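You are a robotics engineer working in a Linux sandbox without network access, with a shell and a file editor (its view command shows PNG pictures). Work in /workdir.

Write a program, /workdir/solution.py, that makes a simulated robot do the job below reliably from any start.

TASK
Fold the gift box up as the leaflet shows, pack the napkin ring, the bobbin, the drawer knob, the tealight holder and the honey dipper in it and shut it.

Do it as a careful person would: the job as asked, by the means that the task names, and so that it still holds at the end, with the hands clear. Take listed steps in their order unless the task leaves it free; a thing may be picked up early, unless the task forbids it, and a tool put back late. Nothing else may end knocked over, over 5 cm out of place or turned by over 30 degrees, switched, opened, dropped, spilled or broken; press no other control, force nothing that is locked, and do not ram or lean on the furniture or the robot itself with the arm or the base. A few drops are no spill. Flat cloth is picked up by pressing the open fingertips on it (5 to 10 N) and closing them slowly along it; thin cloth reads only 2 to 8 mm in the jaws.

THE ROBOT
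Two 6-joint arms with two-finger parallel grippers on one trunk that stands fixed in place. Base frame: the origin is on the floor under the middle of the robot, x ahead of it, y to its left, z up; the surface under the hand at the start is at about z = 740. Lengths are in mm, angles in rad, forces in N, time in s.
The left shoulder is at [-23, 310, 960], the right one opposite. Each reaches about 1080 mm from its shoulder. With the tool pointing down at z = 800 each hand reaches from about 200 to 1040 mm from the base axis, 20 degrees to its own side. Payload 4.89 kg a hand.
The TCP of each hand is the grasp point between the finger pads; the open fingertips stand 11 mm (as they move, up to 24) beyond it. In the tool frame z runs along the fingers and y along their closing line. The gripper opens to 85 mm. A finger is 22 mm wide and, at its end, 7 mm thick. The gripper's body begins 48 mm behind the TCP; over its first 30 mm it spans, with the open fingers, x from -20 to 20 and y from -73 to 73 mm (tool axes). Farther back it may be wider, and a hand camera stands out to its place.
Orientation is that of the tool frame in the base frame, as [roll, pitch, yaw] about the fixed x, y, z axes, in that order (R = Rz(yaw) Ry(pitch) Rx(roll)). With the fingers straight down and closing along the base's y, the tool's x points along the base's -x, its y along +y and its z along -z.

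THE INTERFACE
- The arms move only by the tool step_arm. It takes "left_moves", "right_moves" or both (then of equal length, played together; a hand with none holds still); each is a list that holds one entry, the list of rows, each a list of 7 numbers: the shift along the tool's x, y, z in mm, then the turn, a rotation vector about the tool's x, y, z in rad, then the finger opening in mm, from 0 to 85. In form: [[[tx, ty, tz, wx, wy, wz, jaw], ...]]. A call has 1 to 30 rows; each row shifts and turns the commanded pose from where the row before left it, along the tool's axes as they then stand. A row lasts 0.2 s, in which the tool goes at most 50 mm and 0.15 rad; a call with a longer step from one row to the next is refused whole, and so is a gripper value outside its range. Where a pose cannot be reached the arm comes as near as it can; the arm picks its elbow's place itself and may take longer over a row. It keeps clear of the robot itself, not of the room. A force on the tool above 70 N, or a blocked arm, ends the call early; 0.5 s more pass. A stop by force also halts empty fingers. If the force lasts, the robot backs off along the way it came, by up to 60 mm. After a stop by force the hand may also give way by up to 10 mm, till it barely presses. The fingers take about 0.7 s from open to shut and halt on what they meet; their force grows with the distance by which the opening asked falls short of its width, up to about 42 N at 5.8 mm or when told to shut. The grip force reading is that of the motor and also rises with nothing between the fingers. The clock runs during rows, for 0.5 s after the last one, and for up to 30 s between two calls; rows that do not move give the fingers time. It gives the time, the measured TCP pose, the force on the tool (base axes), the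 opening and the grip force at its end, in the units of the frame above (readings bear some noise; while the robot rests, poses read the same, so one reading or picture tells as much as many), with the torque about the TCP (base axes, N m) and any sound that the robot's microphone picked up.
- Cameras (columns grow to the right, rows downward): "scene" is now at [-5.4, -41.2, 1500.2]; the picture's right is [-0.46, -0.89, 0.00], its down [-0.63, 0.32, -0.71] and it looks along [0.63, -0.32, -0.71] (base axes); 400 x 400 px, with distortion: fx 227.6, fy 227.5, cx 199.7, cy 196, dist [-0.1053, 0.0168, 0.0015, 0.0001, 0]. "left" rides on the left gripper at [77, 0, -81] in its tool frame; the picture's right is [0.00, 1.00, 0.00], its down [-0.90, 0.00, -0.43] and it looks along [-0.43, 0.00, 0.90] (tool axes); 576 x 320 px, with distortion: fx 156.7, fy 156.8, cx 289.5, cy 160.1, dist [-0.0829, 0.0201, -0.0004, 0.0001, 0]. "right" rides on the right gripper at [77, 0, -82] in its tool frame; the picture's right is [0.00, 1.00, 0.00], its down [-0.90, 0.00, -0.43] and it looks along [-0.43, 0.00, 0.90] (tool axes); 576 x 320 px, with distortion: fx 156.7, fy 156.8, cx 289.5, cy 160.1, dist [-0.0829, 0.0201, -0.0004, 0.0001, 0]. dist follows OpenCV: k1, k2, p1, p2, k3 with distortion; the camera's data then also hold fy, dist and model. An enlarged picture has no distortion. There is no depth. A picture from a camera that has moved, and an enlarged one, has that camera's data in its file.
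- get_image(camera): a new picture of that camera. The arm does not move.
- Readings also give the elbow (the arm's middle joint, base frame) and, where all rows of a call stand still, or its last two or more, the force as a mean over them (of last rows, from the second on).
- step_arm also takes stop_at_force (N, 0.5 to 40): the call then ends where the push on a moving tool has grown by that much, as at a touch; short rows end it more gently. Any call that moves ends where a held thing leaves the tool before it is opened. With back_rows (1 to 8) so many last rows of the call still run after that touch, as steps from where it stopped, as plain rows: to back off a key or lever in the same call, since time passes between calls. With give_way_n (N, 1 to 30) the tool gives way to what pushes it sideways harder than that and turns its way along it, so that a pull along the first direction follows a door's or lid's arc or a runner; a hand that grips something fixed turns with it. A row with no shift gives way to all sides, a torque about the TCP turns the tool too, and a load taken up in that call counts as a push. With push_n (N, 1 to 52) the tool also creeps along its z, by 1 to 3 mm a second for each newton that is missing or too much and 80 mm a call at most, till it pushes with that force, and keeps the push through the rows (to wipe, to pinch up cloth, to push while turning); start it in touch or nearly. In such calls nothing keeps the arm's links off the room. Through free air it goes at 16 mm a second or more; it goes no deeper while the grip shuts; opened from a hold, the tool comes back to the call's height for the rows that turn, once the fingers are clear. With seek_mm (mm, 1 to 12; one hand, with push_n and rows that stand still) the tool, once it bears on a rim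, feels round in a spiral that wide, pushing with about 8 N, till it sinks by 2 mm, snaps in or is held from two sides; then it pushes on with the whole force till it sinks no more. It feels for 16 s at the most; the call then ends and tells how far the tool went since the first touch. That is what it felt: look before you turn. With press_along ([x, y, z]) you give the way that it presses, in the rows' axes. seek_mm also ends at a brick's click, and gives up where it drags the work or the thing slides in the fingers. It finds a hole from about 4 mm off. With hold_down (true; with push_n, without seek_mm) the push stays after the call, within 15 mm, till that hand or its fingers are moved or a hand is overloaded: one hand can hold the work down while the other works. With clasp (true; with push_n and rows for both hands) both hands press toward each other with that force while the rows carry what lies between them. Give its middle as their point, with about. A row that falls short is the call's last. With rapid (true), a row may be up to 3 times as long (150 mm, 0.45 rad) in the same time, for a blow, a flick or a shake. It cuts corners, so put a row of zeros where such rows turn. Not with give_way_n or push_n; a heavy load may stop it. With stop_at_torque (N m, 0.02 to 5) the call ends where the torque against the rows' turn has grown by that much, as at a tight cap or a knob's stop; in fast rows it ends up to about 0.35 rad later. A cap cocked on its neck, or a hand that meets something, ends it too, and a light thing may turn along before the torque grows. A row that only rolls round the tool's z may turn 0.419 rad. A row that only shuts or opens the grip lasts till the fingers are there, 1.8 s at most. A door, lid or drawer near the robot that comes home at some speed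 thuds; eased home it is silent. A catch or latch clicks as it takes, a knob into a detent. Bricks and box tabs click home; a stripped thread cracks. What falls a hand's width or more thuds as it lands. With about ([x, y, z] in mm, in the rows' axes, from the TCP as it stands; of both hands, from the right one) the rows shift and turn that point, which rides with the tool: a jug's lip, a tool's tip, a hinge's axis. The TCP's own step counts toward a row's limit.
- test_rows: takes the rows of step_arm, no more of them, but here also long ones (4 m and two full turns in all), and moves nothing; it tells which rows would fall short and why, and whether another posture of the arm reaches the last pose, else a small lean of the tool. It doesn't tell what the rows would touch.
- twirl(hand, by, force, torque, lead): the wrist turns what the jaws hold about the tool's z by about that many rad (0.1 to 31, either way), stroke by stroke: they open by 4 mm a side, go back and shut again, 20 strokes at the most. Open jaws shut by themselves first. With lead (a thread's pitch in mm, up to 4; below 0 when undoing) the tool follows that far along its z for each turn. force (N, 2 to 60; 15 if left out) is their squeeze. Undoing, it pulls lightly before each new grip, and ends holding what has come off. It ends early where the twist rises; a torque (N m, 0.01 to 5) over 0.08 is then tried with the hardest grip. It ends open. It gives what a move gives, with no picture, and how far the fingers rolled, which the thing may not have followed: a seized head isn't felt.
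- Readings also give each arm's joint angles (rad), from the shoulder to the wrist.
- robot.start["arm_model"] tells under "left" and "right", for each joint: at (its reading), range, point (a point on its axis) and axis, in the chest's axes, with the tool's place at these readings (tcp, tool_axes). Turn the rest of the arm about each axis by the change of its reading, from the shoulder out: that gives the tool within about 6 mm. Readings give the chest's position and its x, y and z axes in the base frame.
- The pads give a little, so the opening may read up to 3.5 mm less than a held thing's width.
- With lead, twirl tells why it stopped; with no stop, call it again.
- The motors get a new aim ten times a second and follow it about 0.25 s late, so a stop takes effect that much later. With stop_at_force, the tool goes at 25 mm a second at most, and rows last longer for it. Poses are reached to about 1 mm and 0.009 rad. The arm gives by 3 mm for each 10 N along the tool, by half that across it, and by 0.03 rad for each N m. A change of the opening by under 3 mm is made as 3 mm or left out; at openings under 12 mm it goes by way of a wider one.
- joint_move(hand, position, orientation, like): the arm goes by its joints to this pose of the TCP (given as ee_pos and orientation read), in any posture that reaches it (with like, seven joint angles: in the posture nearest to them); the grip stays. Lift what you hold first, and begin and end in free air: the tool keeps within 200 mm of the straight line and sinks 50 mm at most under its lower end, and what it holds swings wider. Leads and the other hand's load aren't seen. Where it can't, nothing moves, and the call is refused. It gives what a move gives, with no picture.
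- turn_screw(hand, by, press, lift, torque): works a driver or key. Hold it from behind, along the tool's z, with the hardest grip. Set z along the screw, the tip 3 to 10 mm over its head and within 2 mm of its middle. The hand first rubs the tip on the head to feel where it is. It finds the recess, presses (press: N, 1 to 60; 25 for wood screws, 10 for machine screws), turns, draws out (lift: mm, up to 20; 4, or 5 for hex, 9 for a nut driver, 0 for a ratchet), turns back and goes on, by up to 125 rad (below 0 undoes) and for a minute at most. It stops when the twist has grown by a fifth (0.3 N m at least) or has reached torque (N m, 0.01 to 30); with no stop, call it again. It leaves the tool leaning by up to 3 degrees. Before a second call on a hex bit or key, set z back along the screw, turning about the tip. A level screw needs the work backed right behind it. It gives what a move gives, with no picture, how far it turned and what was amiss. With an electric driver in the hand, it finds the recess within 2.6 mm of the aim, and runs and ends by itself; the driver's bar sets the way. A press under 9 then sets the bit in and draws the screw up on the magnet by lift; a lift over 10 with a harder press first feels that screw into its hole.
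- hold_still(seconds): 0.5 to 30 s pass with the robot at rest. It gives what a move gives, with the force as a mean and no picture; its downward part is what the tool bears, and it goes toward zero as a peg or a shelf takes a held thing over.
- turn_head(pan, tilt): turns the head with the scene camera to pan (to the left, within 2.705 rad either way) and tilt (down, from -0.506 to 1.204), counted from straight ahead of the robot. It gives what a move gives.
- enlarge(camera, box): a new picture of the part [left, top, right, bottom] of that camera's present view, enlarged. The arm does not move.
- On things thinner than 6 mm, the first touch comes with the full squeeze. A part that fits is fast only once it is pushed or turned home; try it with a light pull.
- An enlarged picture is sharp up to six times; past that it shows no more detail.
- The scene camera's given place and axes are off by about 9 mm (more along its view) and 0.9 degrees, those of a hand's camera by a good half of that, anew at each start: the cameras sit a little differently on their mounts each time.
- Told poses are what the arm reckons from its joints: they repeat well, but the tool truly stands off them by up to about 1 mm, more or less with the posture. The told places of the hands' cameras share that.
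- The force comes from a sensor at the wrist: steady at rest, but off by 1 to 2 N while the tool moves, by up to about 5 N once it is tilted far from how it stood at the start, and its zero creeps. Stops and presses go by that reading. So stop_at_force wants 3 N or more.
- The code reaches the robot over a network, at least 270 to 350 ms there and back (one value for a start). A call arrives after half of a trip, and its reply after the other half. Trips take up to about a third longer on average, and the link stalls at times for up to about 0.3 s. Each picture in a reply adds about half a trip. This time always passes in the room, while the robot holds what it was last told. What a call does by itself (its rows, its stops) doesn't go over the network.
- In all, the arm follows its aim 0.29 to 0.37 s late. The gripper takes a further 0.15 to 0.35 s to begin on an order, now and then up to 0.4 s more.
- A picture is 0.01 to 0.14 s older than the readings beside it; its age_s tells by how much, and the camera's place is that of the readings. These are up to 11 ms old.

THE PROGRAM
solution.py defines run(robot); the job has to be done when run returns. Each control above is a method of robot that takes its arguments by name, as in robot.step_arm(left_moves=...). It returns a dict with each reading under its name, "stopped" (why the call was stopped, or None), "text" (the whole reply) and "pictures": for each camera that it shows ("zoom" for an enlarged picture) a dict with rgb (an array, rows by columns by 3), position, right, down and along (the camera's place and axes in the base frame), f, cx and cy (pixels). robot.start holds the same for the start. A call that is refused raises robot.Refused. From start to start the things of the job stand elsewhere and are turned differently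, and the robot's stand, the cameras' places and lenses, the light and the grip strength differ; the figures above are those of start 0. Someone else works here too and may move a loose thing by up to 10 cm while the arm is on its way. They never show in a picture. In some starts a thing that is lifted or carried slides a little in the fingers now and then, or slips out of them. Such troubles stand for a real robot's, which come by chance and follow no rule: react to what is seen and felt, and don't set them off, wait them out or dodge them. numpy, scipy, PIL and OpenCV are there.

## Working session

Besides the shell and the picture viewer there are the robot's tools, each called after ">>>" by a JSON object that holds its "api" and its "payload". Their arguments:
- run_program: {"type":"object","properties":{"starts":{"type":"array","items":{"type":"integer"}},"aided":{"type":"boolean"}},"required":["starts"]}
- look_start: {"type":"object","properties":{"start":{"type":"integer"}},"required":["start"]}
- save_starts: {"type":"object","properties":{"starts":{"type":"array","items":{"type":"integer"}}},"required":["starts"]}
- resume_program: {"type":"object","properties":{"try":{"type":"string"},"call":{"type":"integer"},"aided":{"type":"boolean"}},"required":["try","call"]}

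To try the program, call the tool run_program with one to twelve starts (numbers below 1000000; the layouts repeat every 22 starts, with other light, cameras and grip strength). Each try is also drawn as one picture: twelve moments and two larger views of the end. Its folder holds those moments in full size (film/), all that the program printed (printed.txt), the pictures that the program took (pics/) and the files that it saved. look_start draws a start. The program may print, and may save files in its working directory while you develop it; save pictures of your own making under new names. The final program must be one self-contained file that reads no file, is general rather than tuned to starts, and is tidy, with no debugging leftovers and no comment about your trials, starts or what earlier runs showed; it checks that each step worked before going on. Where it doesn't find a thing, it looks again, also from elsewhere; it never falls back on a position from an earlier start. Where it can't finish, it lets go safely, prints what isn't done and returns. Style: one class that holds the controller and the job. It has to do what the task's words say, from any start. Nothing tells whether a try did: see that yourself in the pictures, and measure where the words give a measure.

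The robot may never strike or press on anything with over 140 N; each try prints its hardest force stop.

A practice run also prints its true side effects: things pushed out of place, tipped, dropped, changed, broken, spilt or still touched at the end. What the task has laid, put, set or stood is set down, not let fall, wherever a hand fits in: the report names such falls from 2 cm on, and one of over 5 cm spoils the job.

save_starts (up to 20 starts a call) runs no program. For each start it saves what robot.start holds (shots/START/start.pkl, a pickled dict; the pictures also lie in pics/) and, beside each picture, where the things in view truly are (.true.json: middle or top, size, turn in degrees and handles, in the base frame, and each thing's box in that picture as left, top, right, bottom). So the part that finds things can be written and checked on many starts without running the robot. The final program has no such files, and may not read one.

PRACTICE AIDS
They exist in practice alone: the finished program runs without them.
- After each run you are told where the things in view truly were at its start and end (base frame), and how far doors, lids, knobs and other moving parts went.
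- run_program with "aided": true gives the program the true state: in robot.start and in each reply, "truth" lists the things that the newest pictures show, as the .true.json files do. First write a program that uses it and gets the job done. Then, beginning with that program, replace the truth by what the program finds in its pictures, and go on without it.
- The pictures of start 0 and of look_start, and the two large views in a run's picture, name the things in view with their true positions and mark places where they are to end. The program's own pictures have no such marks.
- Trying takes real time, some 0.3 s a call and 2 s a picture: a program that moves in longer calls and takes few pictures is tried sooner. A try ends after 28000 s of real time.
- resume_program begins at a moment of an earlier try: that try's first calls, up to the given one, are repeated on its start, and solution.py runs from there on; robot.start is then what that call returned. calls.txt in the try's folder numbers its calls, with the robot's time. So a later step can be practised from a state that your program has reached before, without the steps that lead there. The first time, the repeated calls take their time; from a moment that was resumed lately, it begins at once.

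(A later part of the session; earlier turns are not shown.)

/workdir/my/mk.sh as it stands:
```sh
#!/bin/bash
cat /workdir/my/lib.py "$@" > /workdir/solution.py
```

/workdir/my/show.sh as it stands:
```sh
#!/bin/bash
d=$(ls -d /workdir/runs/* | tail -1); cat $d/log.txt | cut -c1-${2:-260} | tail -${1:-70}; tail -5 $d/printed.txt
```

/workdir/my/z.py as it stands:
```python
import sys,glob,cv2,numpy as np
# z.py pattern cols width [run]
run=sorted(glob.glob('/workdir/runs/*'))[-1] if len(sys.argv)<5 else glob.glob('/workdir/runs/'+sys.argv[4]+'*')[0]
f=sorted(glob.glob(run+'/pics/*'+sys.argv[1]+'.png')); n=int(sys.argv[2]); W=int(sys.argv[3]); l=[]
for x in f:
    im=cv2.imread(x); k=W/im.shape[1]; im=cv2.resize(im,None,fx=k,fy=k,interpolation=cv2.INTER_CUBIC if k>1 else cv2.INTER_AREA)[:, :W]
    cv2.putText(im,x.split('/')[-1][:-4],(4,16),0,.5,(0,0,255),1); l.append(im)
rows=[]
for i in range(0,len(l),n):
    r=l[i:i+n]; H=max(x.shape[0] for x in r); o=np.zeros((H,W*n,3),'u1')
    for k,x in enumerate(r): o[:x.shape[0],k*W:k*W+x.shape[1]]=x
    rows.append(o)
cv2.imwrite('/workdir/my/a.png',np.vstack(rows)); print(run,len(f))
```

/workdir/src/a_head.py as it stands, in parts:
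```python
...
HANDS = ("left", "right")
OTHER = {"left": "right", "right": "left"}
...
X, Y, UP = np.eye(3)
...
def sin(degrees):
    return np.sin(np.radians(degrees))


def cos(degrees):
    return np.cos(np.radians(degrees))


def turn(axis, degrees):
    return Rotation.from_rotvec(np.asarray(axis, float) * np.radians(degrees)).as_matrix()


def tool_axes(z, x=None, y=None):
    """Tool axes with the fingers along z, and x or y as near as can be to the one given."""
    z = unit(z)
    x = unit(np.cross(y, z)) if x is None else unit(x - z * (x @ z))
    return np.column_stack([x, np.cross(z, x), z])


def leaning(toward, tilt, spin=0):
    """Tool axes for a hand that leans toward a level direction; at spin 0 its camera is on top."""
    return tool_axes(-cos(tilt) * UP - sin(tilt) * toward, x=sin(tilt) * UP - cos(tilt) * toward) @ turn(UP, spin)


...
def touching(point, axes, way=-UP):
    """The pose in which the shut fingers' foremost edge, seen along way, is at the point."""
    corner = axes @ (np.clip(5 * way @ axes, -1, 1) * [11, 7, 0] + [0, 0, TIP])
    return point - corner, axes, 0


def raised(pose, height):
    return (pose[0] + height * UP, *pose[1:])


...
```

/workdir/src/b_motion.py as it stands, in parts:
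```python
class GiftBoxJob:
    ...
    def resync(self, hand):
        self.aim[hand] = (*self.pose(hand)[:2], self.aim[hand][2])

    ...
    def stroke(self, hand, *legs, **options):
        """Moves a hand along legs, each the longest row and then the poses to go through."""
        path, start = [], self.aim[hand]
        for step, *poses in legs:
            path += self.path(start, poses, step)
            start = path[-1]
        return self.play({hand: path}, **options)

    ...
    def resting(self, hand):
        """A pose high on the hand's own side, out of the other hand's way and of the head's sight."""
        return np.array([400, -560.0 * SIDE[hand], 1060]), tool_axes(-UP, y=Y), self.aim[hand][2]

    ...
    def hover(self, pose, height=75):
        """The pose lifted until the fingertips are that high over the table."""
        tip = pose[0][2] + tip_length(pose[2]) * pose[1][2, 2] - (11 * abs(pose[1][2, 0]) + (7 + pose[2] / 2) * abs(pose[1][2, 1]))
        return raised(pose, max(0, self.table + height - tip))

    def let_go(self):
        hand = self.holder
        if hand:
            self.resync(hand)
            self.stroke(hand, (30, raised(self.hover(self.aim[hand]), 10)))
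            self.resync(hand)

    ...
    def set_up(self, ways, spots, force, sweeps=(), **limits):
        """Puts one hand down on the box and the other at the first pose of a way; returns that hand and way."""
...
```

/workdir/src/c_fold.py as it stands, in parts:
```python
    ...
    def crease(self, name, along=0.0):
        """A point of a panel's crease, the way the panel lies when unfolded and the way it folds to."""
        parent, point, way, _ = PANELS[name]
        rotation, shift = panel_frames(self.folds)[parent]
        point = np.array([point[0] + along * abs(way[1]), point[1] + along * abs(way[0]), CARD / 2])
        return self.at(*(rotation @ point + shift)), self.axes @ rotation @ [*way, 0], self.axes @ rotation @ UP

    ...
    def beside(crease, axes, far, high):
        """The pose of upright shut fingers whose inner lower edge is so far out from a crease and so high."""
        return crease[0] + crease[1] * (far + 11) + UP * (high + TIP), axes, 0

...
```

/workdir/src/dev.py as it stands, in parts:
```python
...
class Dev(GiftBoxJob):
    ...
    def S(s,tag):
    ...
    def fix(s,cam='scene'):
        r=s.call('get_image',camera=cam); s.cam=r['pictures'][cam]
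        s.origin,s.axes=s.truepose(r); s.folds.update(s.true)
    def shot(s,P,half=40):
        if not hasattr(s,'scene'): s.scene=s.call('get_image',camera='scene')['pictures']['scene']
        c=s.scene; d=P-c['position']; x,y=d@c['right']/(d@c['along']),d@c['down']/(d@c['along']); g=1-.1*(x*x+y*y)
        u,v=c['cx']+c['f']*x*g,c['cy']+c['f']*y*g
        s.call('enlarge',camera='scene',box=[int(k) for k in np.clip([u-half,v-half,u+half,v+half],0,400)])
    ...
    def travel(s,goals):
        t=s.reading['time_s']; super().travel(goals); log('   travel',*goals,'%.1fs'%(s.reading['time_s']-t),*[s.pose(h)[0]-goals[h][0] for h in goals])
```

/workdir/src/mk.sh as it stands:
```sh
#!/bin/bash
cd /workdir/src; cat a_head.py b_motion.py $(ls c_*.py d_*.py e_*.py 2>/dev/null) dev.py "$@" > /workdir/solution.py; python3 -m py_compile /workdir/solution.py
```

```bash
cd /workdir/src; cat > x14.py <<'E'
def raise_lid(self, spots):
        point, out, _ = self.crease("back wall")
        at0 = lambda axes, far, high: self.beside((point, out), axes, far, high)
        turns = [tool_axes(-UP, x=k * out) for k in (1, -1)]
        ways = [[at0(axes, *place) for place in ((250, 75), (250, 0), (170, 150), (0, 220), (-70, 200))] for axes in turns]
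        hand, index = self.set_up(ways, spots, 35, [{"back wall":90},{"back wall":90,"lid":25}])
        at = functools.partial(at0, turns[index])
        self.stroke(hand, (40, at(250, 12)), (8, at(250, 1.5)), (3, at(238, 1.5))); self.S('push')
        for A in ([2,4,7,10],[15,20,25,30],[36,42,48,54]):
            self.stroke(hand, (20, *[at(242.4 * cos(a) - 4, 242.4 * sin(a) + 1.5-np.interp(a,[0,10,50],[0,6,14])) for a in A])); self.S('a%d'%A[-1])
        for A in ([60,70],[80,90]):
            self.stroke(hand, (25, *[at(228 * cos(a), 228 * sin(a)) for a in A])); self.S('a%d'%A[-1])
        for A in ([10],[20]):
            self.stroke(hand, (25, *[at(-180 * sin(a), 48+180 * cos(a)) for a in A])); self.S('l%d'%A[-1])
        self.stroke(hand, (35, at(0,235), at(60,240), at(150,230), at(170,260))); self.S('off')
        self.folds.update(self.true)
        return hand
def run(robot):
    s=Dev(robot); s.edge=(X,410.); s.fix()
    for k in HANDS: s.aim[k]=(*s.aim[k][:2],0)
    s.folds.update({'right side':90,'left side':90,'right front ear':90,'left front ear':90,'right back ear':90,'left back ear':90,'front wall':90,'wall top':90,'inner wall':90,'right lid wing':90,'left lid wing':90,'lid flap':99})
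    raise_lid(s,[(x,y,3) for x in (-20,0,20) for y in (-20,-40)])
    s.let_go(); s.travel({h:s.resting(h) for h in HANDS}); s.fix(); s.shot(s.at(0,80,80),70); s.S('end')
E
./mk.sh x14.py
```

```text
(no output)
```

>>> {"api": "resume_program", "payload": {"try": "047_start15", "call": 166, "aided": true}}

```text
start 15: the program ran to its end; ended at 458 s after 18 calls; force stops 0; side effects: none; picture: runs/048_start15/film.png
truly, at the start (base frame, mm): gift box middle [572.0, -210.0, 741.0], turned 2.0 degrees; napkin ring middle [588.0, -507.0, 751.0], turned -19.0 degrees; gift box inside top [572.0, -208.0, 743.0], turned 2.0 degrees; bobbin middle [582.0, -606.0, 752.0], turned -6.0 degrees; drawer knob middle [480.0, -468.0, 752.0], turned -158.0 degrees; tealight holder middle [787.0, -406.0, 751.0], turned -83.0 degrees; honey dipper middle [879.0, -550.0, 751.0], turned -16.0 degrees; gift box left front ear middle [457.0, -342.0, 741.0], turned to -0.0 degrees (shut 90.0, open 0.0); gift box back wall middle [567.0, -84.0, 741.0], turned to -0.0 degrees (shut 90.0, open 0.0); gift box lid middle [563.0, 36.0, 741.0], turned to 0.0 degrees (shut 90.0, open 0.0); gift box inner wall middle [579.0, -390.0, 741.0], turned to 0.0 degrees (shut 90.0, open 0.0); gift box left lid wing middle [452.0, 35.0, 741.0], turned to 0.0 degrees (shut 90.0, open 0.0); gift box left back ear middle [447.0, -90.0, 741.0], turned to 0.0 degrees (shut 90.0, open 0.0); gift box right lid wing middle [673.0, 44.0, 741.0], turned to 0.0 degrees (shut 90.0, open 0.0); gift box right back ear middle [688.0, -80.0, 741.0], turned to 0.0 degrees (shut 90.0, open 0.0); gift box wall top middle [578.0, -363.0, 741.0], turned to 0.0 degrees (shut 90.0, open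 0.0)
truly, at the end (base frame, mm): gift box middle [522.0, -80.0, 742.0], turned -3.0 degrees; napkin ring middle [588.0, -507.0, 751.0], turned -19.0 degrees; gift box inside top [522.0, -78.0, 743.0], turned -3.0 degrees; bobbin middle [582.0, -606.0, 752.0], turned -6.0 degrees; drawer knob middle [480.0, -468.0, 752.0], turned -158.0 degrees; tealight holder middle [787.0, -406.0, 751.0], turned -83.0 degrees; honey dipper middle [879.0, -550.0, 751.0], turned -16.0 degrees; vane middle [495.0, 483.0, 768.0], turned -90.0 degrees; vane middle [551.0, 483.0, 768.0], turned -90.0 degrees; vane middle [607.0, 483.0, 768.0], turned -90.0 degrees; vane middle [663.0, 483.0, 768.0], turned -90.0 degrees; vane middle [719.0, 483.0, 768.0], turned -90.0 degrees; gift box lid flap middle [541.0, 257.0, 778.0], turned to 99.1 degrees (shut 90.0, open 0.0)
truly, parts that move: gift box left front ear turns from 90 (shut) to 0 (open) degrees: -0 at the start, -0 to 89.6 on the way, 89.6 at the end; gift box back wall turns from 90 (shut) to 0 (open) degrees: -0 at the start, -0.1 to -0 on the way, -0 at the end; gift box lid turns from 90 (shut) to 0 (open) degrees: 0 at the start, 0 to 23.2 on the way, 23.2 at the end; gift box inner wall turns from 90 (shut) to 0 (open) degrees: 0 at the start, 0 to 85.6 on the way, 85.6 at the end; gift box left lid wing turns from 90 (shut) to 0 (open) degrees: 0 at the start, 0 to 172 on the way, 90 at the end; gift box left back ear turns from 90 (shut) to 0 (open) degrees: 0 at the start, -43.8 to 170.2 on the way, 88.8 at the end; gift box right lid wing turns from 90 (shut) to 0 (open) degrees: 0 at the start, 0 to 172 on the way, 91.2 at the end; gift box right back ear turns from 90 (shut) to 0 (open) degrees: 0 at the start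, -45.2 to 172 on the way, 90.3 at the end
```

```bash
cd /workdir; my/show.sh; python3 my/z.py zoom 1 800
```

```text
plan left 0 spot [ 20. -40.   3.] az 280 tilt 25 room 27 cpu 1.19
   travel left right 4.7s [1.1 1.1 0. ] [-0.7 -1.3 -2. ]
push     #5 434.3 L [  1.1 353.8  27.7] F [0.6 5.6 0.7] j0/16 hold36 box [-0.5  0. ] -3.0 0 flap=99 WT=94 IW=86 FW=89 RS=90 LFE=90 LS=91 RW=91 RBE=90 tab [7.5 0.2]
a10      #6 436.2 L [  1.  350.3  63.8] F [1.2 6.1 0.5] j0/16 hold35 box [-0.5  0. ] -3.0 0 flap=99 WT=94 IW=86 FW=89 RS=90 LFE=90 LS=91 lid=6 RW=91 RBE=90 tab [7.5 0.2]
a30      #7 438.7 L [  0.4 321.3 139.6] F [1.6 5.7 2.2] j0/16 hold35 box [-0.5  0. ] -3.0 0 flap=100 WT=94 IW=86 FW=89 RS=90 LFE=90 LS=91 lid=23 RW=91 RBE=90 tab [7.5 0.2]
a54      #8 442.1 L [  0.8 252.4 209.1] F [ 1.3  0.4 -0.2] j0/19 hold36 box [-0.5  0. ] -3.0 0 flap=100 WT=94 IW=86 FW=89 RS=90 LFE=90 LS=91 lid=23 RW=91 RBE=90 LBE=89 tab [7.5 0.2]
a70      #9 443.9 L [  0.7 191.  239.3] F [ 0.3  0.9 -0.4] j0/19 hold35 box [-0.5  0. ] -3.0 0 flap=100 WT=94 IW=86 FW=89 RS=90 LFE=90 LS=91 lid=23 RW=91 RBE=90 LBE=89 tab [7.5 0.2]
a90      #10 445.7 L [  0.9 113.8 253.4] F [0.8 1.1 0. ] j0/19 hold36 box [-0.5  0. ] -3.0 0 flap=100 WT=94 IW=86 FW=89 RS=90 LFE=90 LS=91 lid=23 RW=91 RBE=90 LBE=89 tab [7.5 0.2]
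l10      #11 447.1 L [  0.7  82.5 249.7] F [ 0.6 -0.1 -0.1] j0/19 hold35 box [-0.5  0. ] -3.0 0 flap=100 WT=94 IW=86 FW=89 RS=90 LFE=90 LS=91 lid=23 RW=91 RBE=90 LBE=89 tab [7.5 0.2]
l20      #12 448.5 L [  1.   51.8 242.2] F [ 0.1  0.3 -0.3] j0/19 hold35 box [-0.5  0. ] -3.0 0 flap=100 WT=94 IW=86 FW=89 RS=90 LFE=90 LS=91 lid=23 RW=91 RBE=90 LBE=89 tab [7.5 0.2]
off      #13 451.3 hold35 box [-0.5  0. ] -3.0 0 flap=100 WT=94 IW=86 FW=89 RS=90 LFE=90 LS=91 lid=23 RW=91 RBE=90 LBE=89 tab [7.5 0.2]
   travel left right 3.6s [0.3 0.6 0. ] [0.  0.4 0.2]
end      #18 456.4 box [-1.  -7.8] -3.0 0 flap=99 WT=94 IW=86 FW=89 RS=90 LFE=90 LS=91 lid=23 RW=91 RBE=90 LBE=89 tab [7.5 0.2]
/workdir/runs/048_start15 1
```

View /workdir/runs/048_start15/film.png

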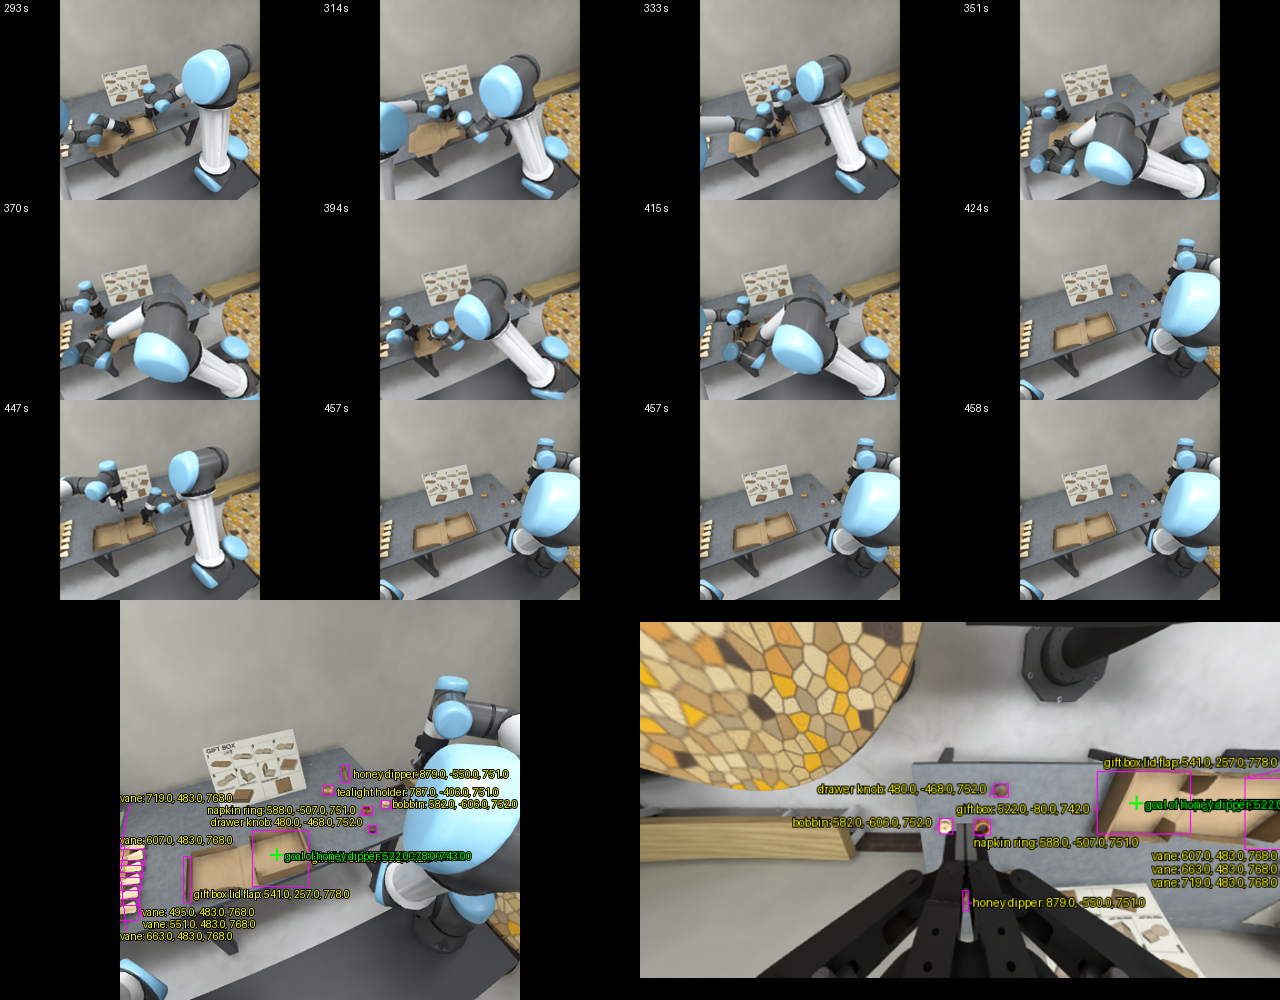

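View /workdir/my/a.png

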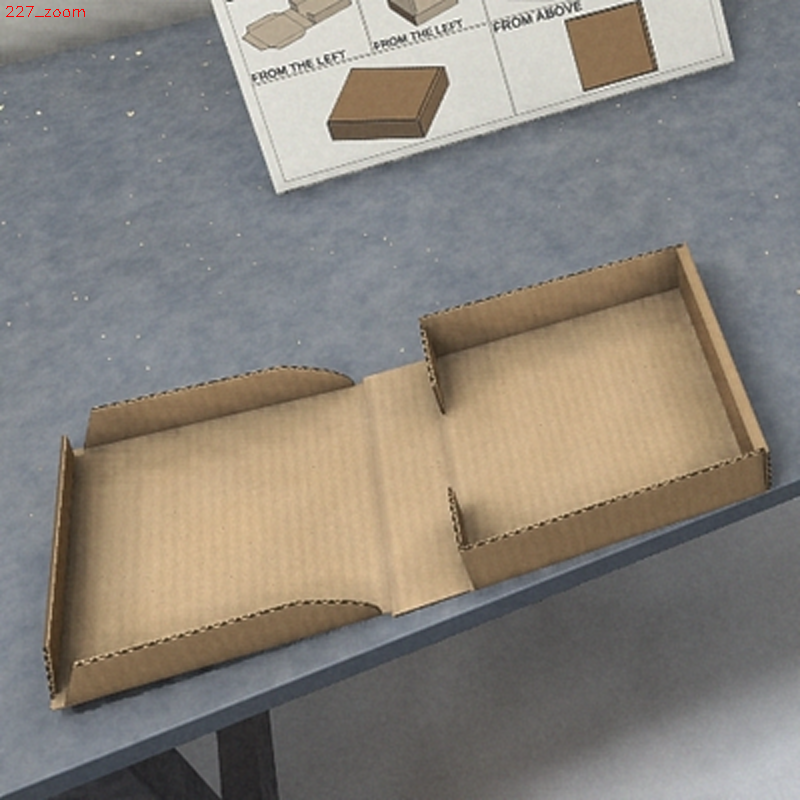

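```bash
cd /workdir/src; cat > x14.py <<'E'
def lift_lid(self, spots):
        point, out, _ = self.crease("back wall")
        def pinch(way, a, jaw):
            tilt = turn(np.cross(out, UP), a)
            flap = 9
            axes = turn(np.cross(out, UP), max(0, a + flap - 25)) @ tool_axes(-UP, y=way * out)
            return point + tilt @ ((240.5 - 26 * sin(flap)) * out + 26 * UP) - 14 * axes[:, 2], axes, jaw
        ways = [[self.hover(pinch(way, 0, 30)), *[pinch(way, a, 30) for a in (0, 25, 50)]] for way in (1, -1)]
        hand, index = self.set_up(ways, spots, 25, [{"back wall":50}])
        way = (1, -1)[index]
        self.stroke(hand, (30, pinch(way, 0, 30), pinch(way, 0, 0), pinch(way, 0, 0))); self.S('pinched')
        self.stroke(hand, (25, *[pinch(way, a, 0) for a in range(5, 51, 5)])); self.S('lifted')
        self.stroke(hand, (25, *[pinch(way, a, 0) for a in range(45, 19, -5)]), (25, pinch(way, 20, 30), pinch(way, 20, 30))); self.S('open')
        self.stroke(hand, (40, raised(self.aim[hand], 50))); self.S('off')
def behind(self, angle, axes, overlap=28):
        point, out, _ = self.crease("back wall")
        way = lambda a: cos(a) * out + sin(a) * UP
        edge = point + 47.9 * way(min(angle, 90)) + 193 * way(angle) + 1.5 * way(angle - 90)
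        return touching(edge - overlap * way(max(angle, 55)), axes, way(max(angle, 55) + 90))
def run(robot):
    s=Dev(robot); s.edge=(X,410.); s.fix()
    for k in HANDS: s.aim[k]=(*s.aim[k][:2],0)
    s.folds.update({'right side':90,'left side':90,'right front ear':90,'left front ear':90,'right back ear':90,'left back ear':90,'front wall':90,'wall top':90,'inner wall':90,'right lid wing':90,'left lid wing':90,'lid flap':99})
    spots=[(x,y,3) for x in (-20,0,20) for y in (-20,-40)]
    lift_lid(s,spots)
    s.folds['back wall']=20
    out=s.axes@Y
    turns=[leaning(out,35,k) for k in (0,180)]
    starts=[touching(s.at(0,372,4),a) for a in turns]
    ways=[[s.hover(st,140),st,*[behind(s,a,ax) for a in (20,55,90,120)]] for st,ax in zip(starts,turns)]
    hand,i=s.set_up(ways,spots,25,[{'back wall':90},{'back wall':90,'lid':30}]); ax=turns[i]
    s.stroke(hand,(35,starts[i])); s.S('down')
    s.stroke(hand,(15,behind(s,9,ax))); s.S('under')
    for A in ([15,25,35],[45,55,65],[75,85,90],[100,110,120]):
        s.stroke(hand,(25,*[behind(s,a,ax) for a in A])); s.S('a%d'%A[-1])
    s.shot(s.at(0,80,80),70)
    s.stroke(hand,(35,*[behind(s,a,ax) for a in (105,90,75,60,45)])); s.S('back')
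    s.stroke(hand,(35,(s.aim[hand][0]+60*out+30*UP,ax,0))); s.S('off')
    s.folds['back wall']=50; s.folds['lid']=12
    s.let_go(); s.travel({h:s.resting(h) for h in HANDS}); s.fix(); s.shot(s.at(0,80,80),70); s.S('end')
E
./mk.sh x14.py
```

```text
(no output)
```

>>> {"api": "resume_program", "payload": {"try": "047_start15", "call": 166, "aided": true}}

```text
start 15: the program ran to its end; ended at 471 s after 23 calls; force stops 0; side effects: none; picture: runs/049_start15/film.png
truly, at the start (base frame, mm): gift box middle [572.0, -210.0, 741.0], turned 2.0 degrees; napkin ring middle [588.0, -507.0, 751.0], turned -19.0 degrees; gift box inside top [572.0, -208.0, 743.0], turned 2.0 degrees; bobbin middle [582.0, -606.0, 752.0], turned -6.0 degrees; drawer knob middle [480.0, -468.0, 752.0], turned -158.0 degrees; tealight holder middle [787.0, -406.0, 751.0], turned -83.0 degrees; honey dipper middle [879.0, -550.0, 751.0], turned -16.0 degrees; gift box left front ear middle [457.0, -342.0, 741.0], turned to -0.0 degrees (shut 90.0, open 0.0); gift box back wall middle [567.0, -84.0, 741.0], turned to -0.0 degrees (shut 90.0, open 0.0); gift box lid middle [563.0, 36.0, 741.0], turned to 0.0 degrees (shut 90.0, open 0.0); gift box inner wall middle [579.0, -390.0, 741.0], turned to 0.0 degrees (shut 90.0, open 0.0); gift box left lid wing middle [452.0, 35.0, 741.0], turned to 0.0 degrees (shut 90.0, open 0.0); gift box left back ear middle [447.0, -90.0, 741.0], turned to 0.0 degrees (shut 90.0, open 0.0); gift box right lid wing middle [673.0, 44.0, 741.0], turned to 0.0 degrees (shut 90.0, open 0.0); gift box right back ear middle [688.0, -80.0, 741.0], turned to 0.0 degrees (shut 90.0, open 0.0); gift box wall top middle [578.0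, -363.0, 741.0], turned to 0.0 degrees (shut 90.0, open 0.0)
truly, at the end (base frame, mm): gift box middle [523.0, -81.0, 741.0], turned -3.0 degrees; napkin ring middle [588.0, -507.0, 751.0], turned -19.0 degrees; gift box inside top [523.0, -79.0, 743.0], turned -3.0 degrees; bobbin middle [582.0, -606.0, 752.0], turned -6.0 degrees; drawer knob middle [480.0, -468.0, 752.0], turned -158.0 degrees; tealight holder middle [787.0, -406.0, 751.0], turned -83.0 degrees; honey dipper middle [879.0, -550.0, 751.0], turned -16.0 degrees; vane middle [495.0, 483.0, 768.0], turned -90.0 degrees; vane middle [551.0, 483.0, 768.0], turned -90.0 degrees; vane middle [607.0, 483.0, 768.0], turned -90.0 degrees; vane middle [663.0, 483.0, 768.0], turned -90.0 degrees; gift box lid flap middle [537.0, 178.0, 922.0], turned to 80.1 degrees (shut 90.0, open 0.0); vane middle [719.0, 483.0, 768.0], turned -90.0 degrees
truly, parts that move: gift box left front ear turns from 90 (shut) to 0 (open) degrees: -0 at the start, -0 to -0 on the way, -0 at the end; gift box back wall turns from 90 (shut) to 0 (open) degrees: -0 at the start, -0 to 64 on the way, 23.7 at the end; gift box lid turns from 90 (shut) to 0 (open) degrees: 0 at the start, 0 to 60.7 on the way, 25.6 at the end; gift box inner wall turns from 90 (shut) to 0 (open) degrees: 0 at the start, 0 to 85.6 on the way, 85.6 at the end; gift box left lid wing turns from 90 (shut) to 0 (open) degrees: 0 at the start, 0 to 90 on the way, 89.8 at the end; gift box left back ear turns from 90 (shut) to 0 (open) degrees: 0 at the start, 0 to 88.9 on the way, 88.9 at the end; gift box right lid wing turns from 90 (shut) to 0 (open) degrees: 0 at the start, 0 to 91.2 on the way, 90.8 at the end; gift box right back ear turns from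 90 (shut) to 0 (open) degrees: 0 at the start, 0 to 91.8 on the way, 90.4 at the end
```

```bash
cd /workdir; my/show.sh; python3 my/z.py zoom 2 700
```

```text
plan left 0 spot [ 20. -40.   3.] az 280 tilt 25 room 27 cpu 0.97
   travel left right 4.5s [ 1.4  0.6 -0.5] [-0.4 -1.1 -1.7]
pinched  #5 434.3 L [  1.  341.3  41.1] F [0.7 6.  0.1] j3/21 hold26 box [-0.5  0. ] -3.0 0 flap=91 WT=94 IW=86 FW=89 RS=90 LS=91 RW=91 LW=90 RBE=90 tab [7.5 0.2]
lifted   #6 437.4 L [  0.1 226.8 211.1] F [1.3 0.5 0.3] j3/21 hold24 box [ 0.6 -1.9] -3.0 0 flap=67 WT=94 IW=86 FW=89 RS=90 lid=41 LS=91 RW=91 LW=90 RBE=90 tab [7.5 0.2]
open     #7 441.1 L [  1.  314.7 120.5] F [0.5 0.7 0.5] j30/0 hold25 box [ 0.6 -1.9] -3.0 0 flap=80 WT=94 IW=86 FW=89 RS=90 lid=12 LS=91 RW=91 LW=90 RBE=90 tab [7.5 0.2]
off      #8 442.5 L [  0.  314.6 169.8] F [1.1 0.2 0.2] j30/0 hold24 box [ 0.6 -1.9] -3.0 0 flap=80 WT=94 IW=86 FW=89 RS=90 lid=12 LS=91 RW=91 LW=90 RBE=90 LBE=89 tab [7.5 0.2]
plan left 0 keep room 26 cpu 0.83
   travel left 3.3s [ 0.6  1.2 -1. ]
down     #10 447.6 L [  0.6 376.9  28.9] F [1.  1.  0.4] j0/21 hold25 box [ 0.6 -1.9] -3.0 0 flap=80 WT=94 IW=86 FW=89 RS=90 lid=12 LS=91 RW=91 LW=90 RBE=90 LBE=89 tab [7.5 0.2]
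under    #11 449.2 L [  1.3 346.8  26.9] F [ 1.2  1.4 -0.3] j0/21 hold25 box [ 0.6 -1.9] -3.0 0 flap=80 WT=94 IW=86 FW=89 RS=90 lid=12 LS=91 RW=91 LW=90 RBE=90 LBE=89 tab [7.5 0.2]
a35      #12 451.4 L [  1.2 307.3 127.5] F [ 2.   1.8 -1.7] j0/18 hold24 box [ 0.6 -1.9] -3.0 0 flap=80 WT=94 IW=86 FW=89 RS=90 lid=29 LS=91 RW=91 LW=90 RBE=90 LBE=89 tab [7.5 0.2]
a65      #13 453.6 L [  0.5 216.3 205.6] F [ 1.5  1.9 -0.5] j0/16 hold24 box [ 0.6 -1.9] -3.0 0 flap=80 WT=94 IW=86 FW=89 RS=90 lid=44 LS=91 RW=91 LW=90 RBE=90 LBE=89 tab [7.5 0.2]
a90      #14 455.6 L [  0.7 126.3 226.5] F [ 0.4  2.5 -1.1] j0/16 hold24 box [ 0.6 -1.9] -3.0 0 flap=80 WT=94 IW=86 FW=89 RS=90 lid=50 LS=91 RW=91 LW=90 RBE=90 LBE=89 tab [7.5 0.2]
a120     #15 457.8 L [  0.7  44.1 205.2] F [1.9 3.4 0.3] j0/16 hold24 box [ 0.6 -1.9] -3.0 0 flap=80 WT=94 IW=86 FW=89 RS=90 lid=61 LS=91 RW=91 LW=90 RBE=90 LBE=89 tab [7.5 0.2]
back     #18 461.8 L [  0.8 280.7 160.3] F [ 1.   1.2 -0.5] j0/21 hold25 box [ 0.6 -1.9] -3.0 0 flap=80 WT=94 IW=86 FW=89 RS=90 lid=26 LS=91 RW=91 LW=90 RBE=90 LBE=89 BW=64 tab [7.5 0.2]
off      #19 464.0 L [  1.2 340.  190.7] F [ 0.7  1.7 -0.7] j0/21 hold24 box [ 0.6 -1.9] -3.0 0 flap=80 WT=94 IW=86 FW=89 RS=90 lid=26 LS=91 RW=91 LW=90 RBE=90 LBE=89 BW=24 tab [7.5 0.2]
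   travel left right 3.7s [-0.3  0.2 -0.9] [ 1.9 -0.4  0.5]
end      #23 469.4 box [-0.4  0. ] -3.0 0 flap=80 WT=94 IW=86 FW=89 RS=90 lid=26 LS=91 RW=91 LW=90 RBE=90 LBE=89 BW=24 tab [7.5 0.2]
/workdir/runs/049_start15 2
```

View /workdir/my/a.png

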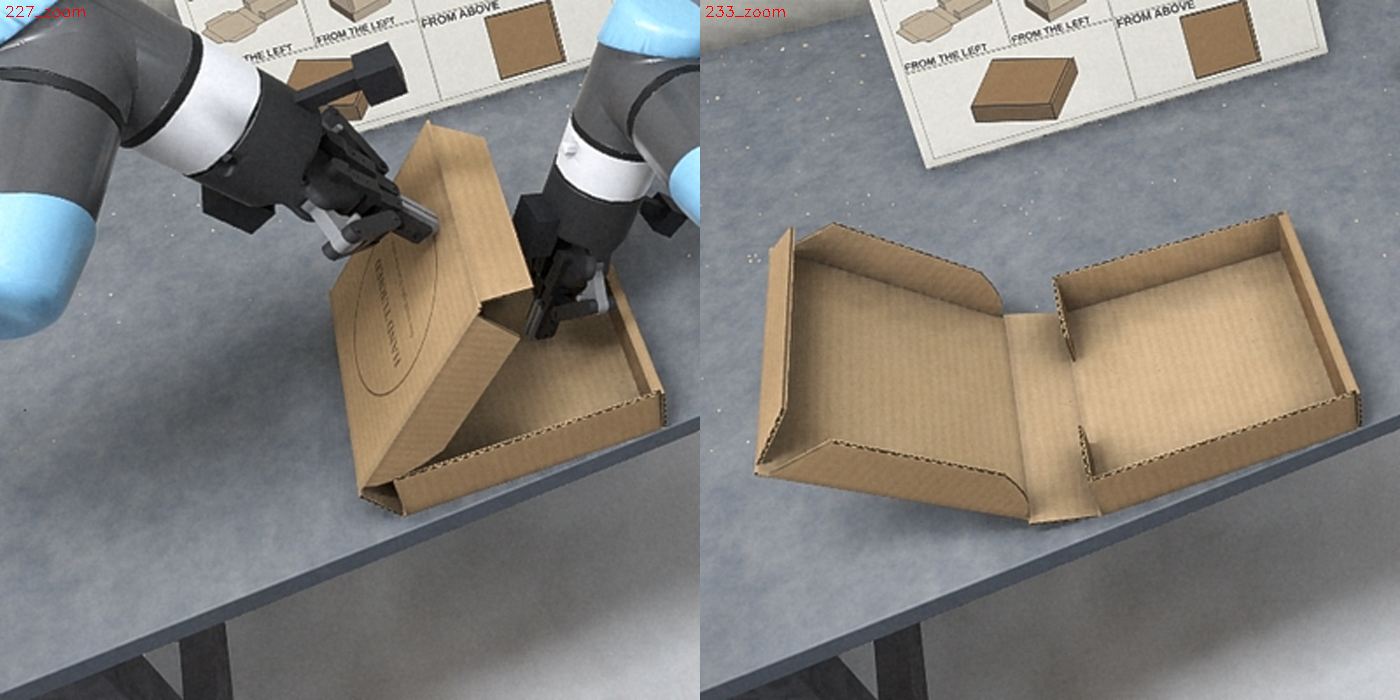

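```bash
cd /workdir/src; cat > x14.py <<'E'
def lift_lid(self, spots):
        point, out, _ = self.crease("back wall")
        def pinch(way, a, jaw):
            tilt = turn(np.cross(out, UP), 1.2 * a)
            edge = point + np.interp(a, [0, 30], [241, 238]) * (cos(a) * out + sin(a) * UP)
            axes = turn(np.cross(out, UP), 1.2 * a + 12) @ tool_axes(-UP, y=way * out)
            return edge - 40 * axes[:, 2], axes, jaw
        ways = [[self.hover(pinch(way, 0, 30)), *[pinch(way, a, 30) for a in (0, 16, 32)]] for way in (1, -1)]
        hand, index = self.set_up(ways, spots, 25, [{"back wall":50}])
        way = (1, -1)[index]
        self.stroke(hand, (30, pinch(way, 0, 30), pinch(way, 0, 0), pinch(way, 0, 0))); self.S('pinched')
        self.stroke(hand, (25, *[pinch(way, a, 0) for a in range(4, 33, 4)])); self.S('lifted')
        self.stroke(hand, (25, *[pinch(way, a, 0) for a in range(28, 11, -4)]), (25, pinch(way, 12, 30), pinch(way, 12, 30))); self.S('open')
        self.stroke(hand, (40, (self.aim[hand][0] - 45 * self.aim[hand][1][:, 2], *self.aim[hand][1:]))); self.S('off')
def behind(self, angle, axes, overlap=28):
        point, out, _ = self.crease("back wall")
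        way = lambda a: cos(a) * out + sin(a) * UP
        edge = point + 47.9 * way(min(angle, 90)) + 193 * way(angle) + 1.5 * way(angle - 90)
        return touching(edge - overlap * way(max(angle, 55)), axes, way(max(angle, 55) + 90))
def run(robot):
    s=Dev(robot); s.edge=(X,410.); s.fix()
    for k in HANDS: s.aim[k]=(*s.aim[k][:2],0)
    s.folds.update({'right side':90,'left side':90,'right front ear':90,'left front ear':90,'right back ear':90,'left back ear':90,'front wall':90,'wall top':90,'inner wall':90,'right lid wing':90,'left lid wing':90,'lid flap':99})
    spots=[(x,y,3) for x in (-20,0,20) for y in (-20,-40)]
    lift_lid(s,spots)
    s.folds['back wall']=15
    out=s.axes@Y
    turns=[leaning(out,40,k) for k in (0,180)]
    starts=[touching(s.at(0,372,4),a) for a in turns]
    ways=[[s.hover(st,140),st,*[behind(s,a,ax) for a in (20,55,90)],behind(s,115,ax,160),behind(s,140,ax,120)] for st,ax in zip(starts,turns)]
    hand,i=s.set_up(ways,spots,25,[{'back wall':90},{'back wall':90,'lid':30},{'back wall':90,'lid':48}]); ax=turns[i]
    s.stroke(hand,(35,starts[i])); s.S('down')
    s.stroke(hand,(15,behind(s,6,ax))); s.S('under')
    s.stroke(hand,(25,*[behind(s,a,ax) for a in range(15,106,10)])); s.S('a105')
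    for a,o in ((108,80),(110,120),(112,165),(122,145),(135,125)):
        s.stroke(hand,(20,behind(s,a,ax,o))); s.shot(s.at(0,80,80),60); s.S('a%d'%a)
    s.folds.update({'back wall':90,'lid':45})
    other=OTHER[hand]; s.resync(other); p,R,_=s.aim[other]
    s.stroke(other,(30,(p+6*UP,R,0),(p-130*R[:,2],R,0))); s.S('left go')
    for a,o in ((145,122),(155,120),(165,118),(172,117),(180,116),(183,116)):
        s.stroke(hand,(8,behind(s,a,ax,o))); s.shot(s.at(0,0,50),50); s.S('a%d'%a)
E
./mk.sh x14.py
```

```text
(no output)
```

>>> {"api": "resume_program", "payload": {"try": "047_start15", "call": 166, "aided": true}}

```text
start 15: the program ran to its end; ended at 485 s after 40 calls; force stops 0; side effects: none; picture: runs/050_start15/film.png
truly, at the start (base frame, mm): gift box middle [572.0, -210.0, 741.0], turned 2.0 degrees; napkin ring middle [588.0, -507.0, 751.0], turned -19.0 degrees; gift box inside top [572.0, -208.0, 743.0], turned 2.0 degrees; bobbin middle [582.0, -606.0, 752.0], turned -6.0 degrees; drawer knob middle [480.0, -468.0, 752.0], turned -158.0 degrees; tealight holder middle [787.0, -406.0, 751.0], turned -83.0 degrees; honey dipper middle [879.0, -550.0, 751.0], turned -16.0 degrees; gift box left front ear middle [457.0, -342.0, 741.0], turned to -0.0 degrees (shut 90.0, open 0.0); gift box back wall middle [567.0, -84.0, 741.0], turned to -0.0 degrees (shut 90.0, open 0.0); gift box lid middle [563.0, 36.0, 741.0], turned to 0.0 degrees (shut 90.0, open 0.0); gift box inner wall middle [579.0, -390.0, 741.0], turned to 0.0 degrees (shut 90.0, open 0.0); gift box left lid wing middle [452.0, 35.0, 741.0], turned to 0.0 degrees (shut 90.0, open 0.0); gift box left back ear middle [447.0, -90.0, 741.0], turned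 to 0.0 degrees (shut 90.0, open 0.0); gift box right lid wing middle [673.0, 44.0, 741.0], turned to 0.0 degrees (shut 90.0, open 0.0); gift box right back ear middle [688.0, -80.0, 741.0], turned to 0.0 degrees (shut 90.0, open 0.0); gift box wall top middle [578.0, -363.0, 741.0], turned to 0.0 degrees (shut 90.0, open 0.0)
truly, at the end (base frame, mm): gift box middle [521.0, -85.0, 741.0], turned -3.0 degrees; napkin ring middle [588.0, -507.0, 751.0], turned -19.0 degrees; gift box inside top [522.0, -84.0, 743.0], turned -3.0 degrees; bobbin middle [582.0, -606.0, 752.0], turned -6.0 degrees; drawer knob middle [480.0, -468.0, 752.0], turned -158.0 degrees; gift box wall top middle [516.0, -184.0, 789.0], turned to 93.7 degrees (shut 90.0, open 0.0); gift box front wall middle [516.0, -187.0, 766.0], turned to 89.4 degrees (shut 90.0, open 0.0); gift box right back ear middle [596.0, 9.0, 766.0], turned to 90.3 degrees (shut 90.0, open 0.0); gift box inner wall middle [517.0, -180.0, 765.0], turned to 85.5 degrees (shut 90.0, open 0.0); gift box left back ear middle [458.0, 17.0, 765.0], turned to 88.8 degrees (shut 90.0, open 0.0); gift box right side middle [618.0, -90.0, 766.0], turned to 89.6 degrees (shut 90.0, open 0.0); gift box back wall middle [528.0, 40.0, 742.0], turned to 1.5 degrees (shut 90.0, open 0.0); gift box left side middle [426.0, -80.0, 766.0], turned to 91.4 degrees (shut 90.0, open 0.0); gift box lid middle [534.0, 161.0, 742.0], turned to -1.9 degrees (shut 90.0, open 0.0); gift box right lid wing middle [625.0, 159.0, 761.0], turned to 91.2 degrees (shut 90.0, open 0.0); gift box left lid wing middle [442.0, 169.0, 761.0], turned to 89.9 degrees (shut 90.0, open 0.0)
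truly, parts that move: gift box left front ear turns from 90 (shut) to 0 (open) degrees: -0 at the start, -0 to -0 on the way, -0 at the end; gift box back wall turns from 90 (shut) to 0 (open) degrees: -0 at the start, -0 to 1.5 on the way, 1.5 at the end; gift box lid turns from 90 (shut) to 0 (open) degrees: 0 at the start, -1.9 to 14.6 on the way, -1.9 at the end; gift box inner wall turns from 90 (shut) to 0 (open) degrees: 0 at the start, 0 to 85.6 on the way, 85.5 at the end; gift box left lid wing turns from 90 (shut) to 0 (open) degrees: 0 at the start, 0 to 90 on the way, 89.9 at the end; gift box left back ear turns from 90 (shut) to 0 (open) degrees: 0 at the start, 0 to 88.8 on the way, 88.8 at the end; gift box right lid wing turns from 90 (shut) to 0 (open) degrees: 0 at the start, 0 to 91.2 on the way, 91.2 at the end; gift box right back ear turns from 90 (shut) to 0 (open) degrees: 0 at the start, 0 to 90.3 on the way, 90.3 at the end
```

```bash
cd /workdir; my/show.sh; python3 my/z.py zoom 4 400
```

```text
plan left 0 spot [ 20. -40.   3.] az 280 tilt 25 room 27 cpu 1.13
   travel left right 4.7s [1.  1.1 0.3] [-0.6 -1.  -2. ]
pinched  #5 434.7 L [  0.2 334.2  41.1] F [ 0.1 -3.5  0.9] j3/21 hold25 box [-0.5  0. ] -3.0 0 flap=101 WT=94 IW=86 FW=89 RS=90 LS=91 RW=91 LW=90 RBE=90 tab [7.5 0.2]
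lifted   #6 437.3 L [  0.3 273.9 153.6] F [-1.8  0.9  1.3] j3/21 hold25 box [-0.5  0. ] -3.0 0 flap=106 WT=94 IW=86 FW=89 RS=90 lid=15 LS=91 RW=91 LW=90 RBE=90 tab [7.5 0.2]
open     #7 440.0 L [  0.2 319.6  87.7] F [ 0.1 -0.4  0.1] j30/0 hold24 box [0.5 0.1] -3.0 0 flap=99 WT=94 IW=86 FW=89 RS=90 lid=-1 LS=91 RW=91 LW=90 RBE=90 tab [7.5 0.2]
off      #8 441.3 L [  0.6 299.5 128. ] F [ 1.3  0.1 -0.2] j30/0 hold24 box [0.5 0.1] -3.0 0 flap=99 WT=94 IW=86 FW=89 RS=90 lid=-1 LS=91 RW=91 LW=90 RBE=90 tab [7.5 0.2]
plan left 0 spot [ 20. -40.   3.] az 280 tilt 45 room 4 cpu 0.96
   travel left right 7.0s [0.8 0.8 0.4] [ 0.1  0.5 -0.1]
down     #14 453.5 L [  0.2 380.2  29.3] F [1.4 0.9 0.1] j0/22 hold25 box [ 0.5 -0.9] -3.0 0 flap=99 WT=94 IW=86 FW=89 RS=90 lid=-1 LS=91 RW=91 LW=90 RBE=90 LBE=89 BW=1 tab [7.4 0.1]
under    #15 455.1 L [  2.4 359.2  25.2] F [-2. 22. 33.] j0/21 hold24 box [ 0.5 -0.9] -3.0 0 flap=124 WT=94 IW=86 FW=89 RS=90 lid=-2 LS=91 RW=91 LW=90 RBE=90 LBE=89 BW=1 tab [7.4 0.1]
a105     #16 460.1 L [  0.   85.1 220. ] F [-0.2  1.4 -0.3] j0/21 hold24 box [ 0.5 -0.9] -3.0 0 flap=124 WT=94 IW=86 FW=89 RS=90 lid=-2 LS=91 RW=91 LW=90 RBE=90 LBE=89 BW=2 tab [7.4 0.1]
a108     #19 461.7 L [  0.2  93.1 168.6] F [ 1.   0.7 -0.1] j0/21 hold26 box [ 0.5 -0.9] -3.0 0 flap=124 WT=94 IW=86 FW=89 RS=90 lid=-2 LS=91 RW=91 LW=90 RBE=90 LBE=89 BW=2 tab [7.4 0.1]
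a110     #21 464.5 L [  0.5 103.5 129.2] F [ 1.1  1.2 -0.6] j0/21 hold24 box [ 0.5 -0.9] -3.0 0 flap=124 WT=94 IW=86 FW=89 RS=90 lid=-2 LS=91 RW=91 LW=90 RBE=90 LBE=89 BW=2 tab [7.4 0.1]
a112     #23 466.7 L [  0.7 118.   87.5] F [ 1.6  1.2 -0.4] j0/21 hold24 box [ 0.5 -0.9] -3.0 0 flap=124 WT=94 IW=86 FW=89 RS=90 lid=-2 LS=91 RW=91 LW=90 RBE=90 LBE=89 BW=2 tab [7.4 0.1]
a122     #25 468.7 L [  0.8 102.5 101.7] F [ 1.4  1.  -0.1] j0/21 hold24 box [-0.4 -2. ] -3.0 0 flap=124 WT=94 IW=86 FW=89 RS=90 lid=-2 LS=91 RW=91 LW=90 RBE=90 LBE=89 BW=2 tab [7.4 0.1]
a135     #27 470.6 L [  0.6  75.  113.3] F [ 0.6  1.  -0.2] j0/21 hold24 box [-0.4 -2. ] -3.0 0 flap=124 WT=94 IW=86 FW=89 RS=90 lid=-2 LS=91 RW=91 LW=90 RBE=90 LBE=89 BW=2 tab [7.4 0.1]
left go  #28 473.3 L [  0.8  75.1 112.9] F [ 0.6  1.  -1. ] j0/21 R [  37.6 -139.4  111.5] F [0.5 1.6 0.5] j0/19 box [-1.2 -6. ] -3.0 0 flap=124 WT=94 IW=86 FW=89 RS=90 lid=-2 LS=91 RW=91 LW=90 RBE=90 LBE=89 BW=2 tab [7.4 0.1]
a145     #30 474.8 L [  0.8  57.1 112.5] F [1.  2.1 0.2] j0/21 R [  37.6 -139.1  111.2] F [0.2 1.3 0.5] j0/19 box [-1.2 -6. ] -3.0 0 flap=124 WT=94 IW=86 FW=89 RS=90 lid=-2 LS=91 RW=91 LW=90 RBE=90 LBE=89 BW=2 tab [7.4 0.1]
a155     #32 476.8 L [  0.6  43.9 106.6] F [0.5 1.2 0.4] j0/21 R [  37.6 -139.   111.2] F [0.4 1.3 0.6] j0/19 box [-1.2 -6. ] -3.0 0 flap=124 WT=94 IW=86 FW=89 RS=90 lid=-2 LS=91 RW=91 LW=90 RBE=90 LBE=89 BW=2 tab [7.4 0.1]
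a165     #34 478.7 L [ 0.9 37.7 95.4] F [1.2 1.6 0.4] j0/21 R [  37.6 -139.   111.2] F [0.5 1.5 0.6] j0/19 box [-1.2 -6. ] -3.0 0 flap=124 WT=94 IW=86 FW=89 RS=90 lid=-2 LS=91 RW=91 LW=90 RBE=90 LBE=89 BW=2 tab [7.4 0.1]
a172     #36 480.5 L [ 1.3 34.6 87. ] F [ 1.1  0.7 -0.6] j0/21 R [  37.6 -139.1  111.2] F [0.7 1.3 0.4] j0/19 box [-1.2 -6. ] -3.0 0 flap=124 WT=94 IW=86 FW=89 RS=90 lid=-2 LS=91 RW=91 LW=90 RBE=90 LBE=89 BW=2 tab [7.4 0.1]
a180     #38 482.4 L [ 1.4 32.4 76. ] F [ 1.6  1.2 -0.5] j0/21 R [  37.6 -139.   111.2] F [0.5 1.4 0.8] j0/19 box [-1.2 -6. ] -3.0 0 flap=124 WT=94 IW=86 FW=89 RS=90 lid=-2 LS=91 RW=91 LW=90 RBE=90 LBE=89 BW=2 tab [7.4 0.1]
a183     #40 484.2 L [ 1.4 32.5 71.7] F [ 1.1  1.4 -0.3] j0/21 R [  37.6 -139.1  111.2] F [0.4 1.3 0.5] j0/19 box [-1.2 -6. ] -3.0 0 flap=124 WT=94 IW=86 FW=89 RS=90 lid=-2 LS=91 RW=91 LW=90 RBE=90 LBE=89 BW=2 tab [7.4 0.1]
/workdir/runs/050_start15 11
```

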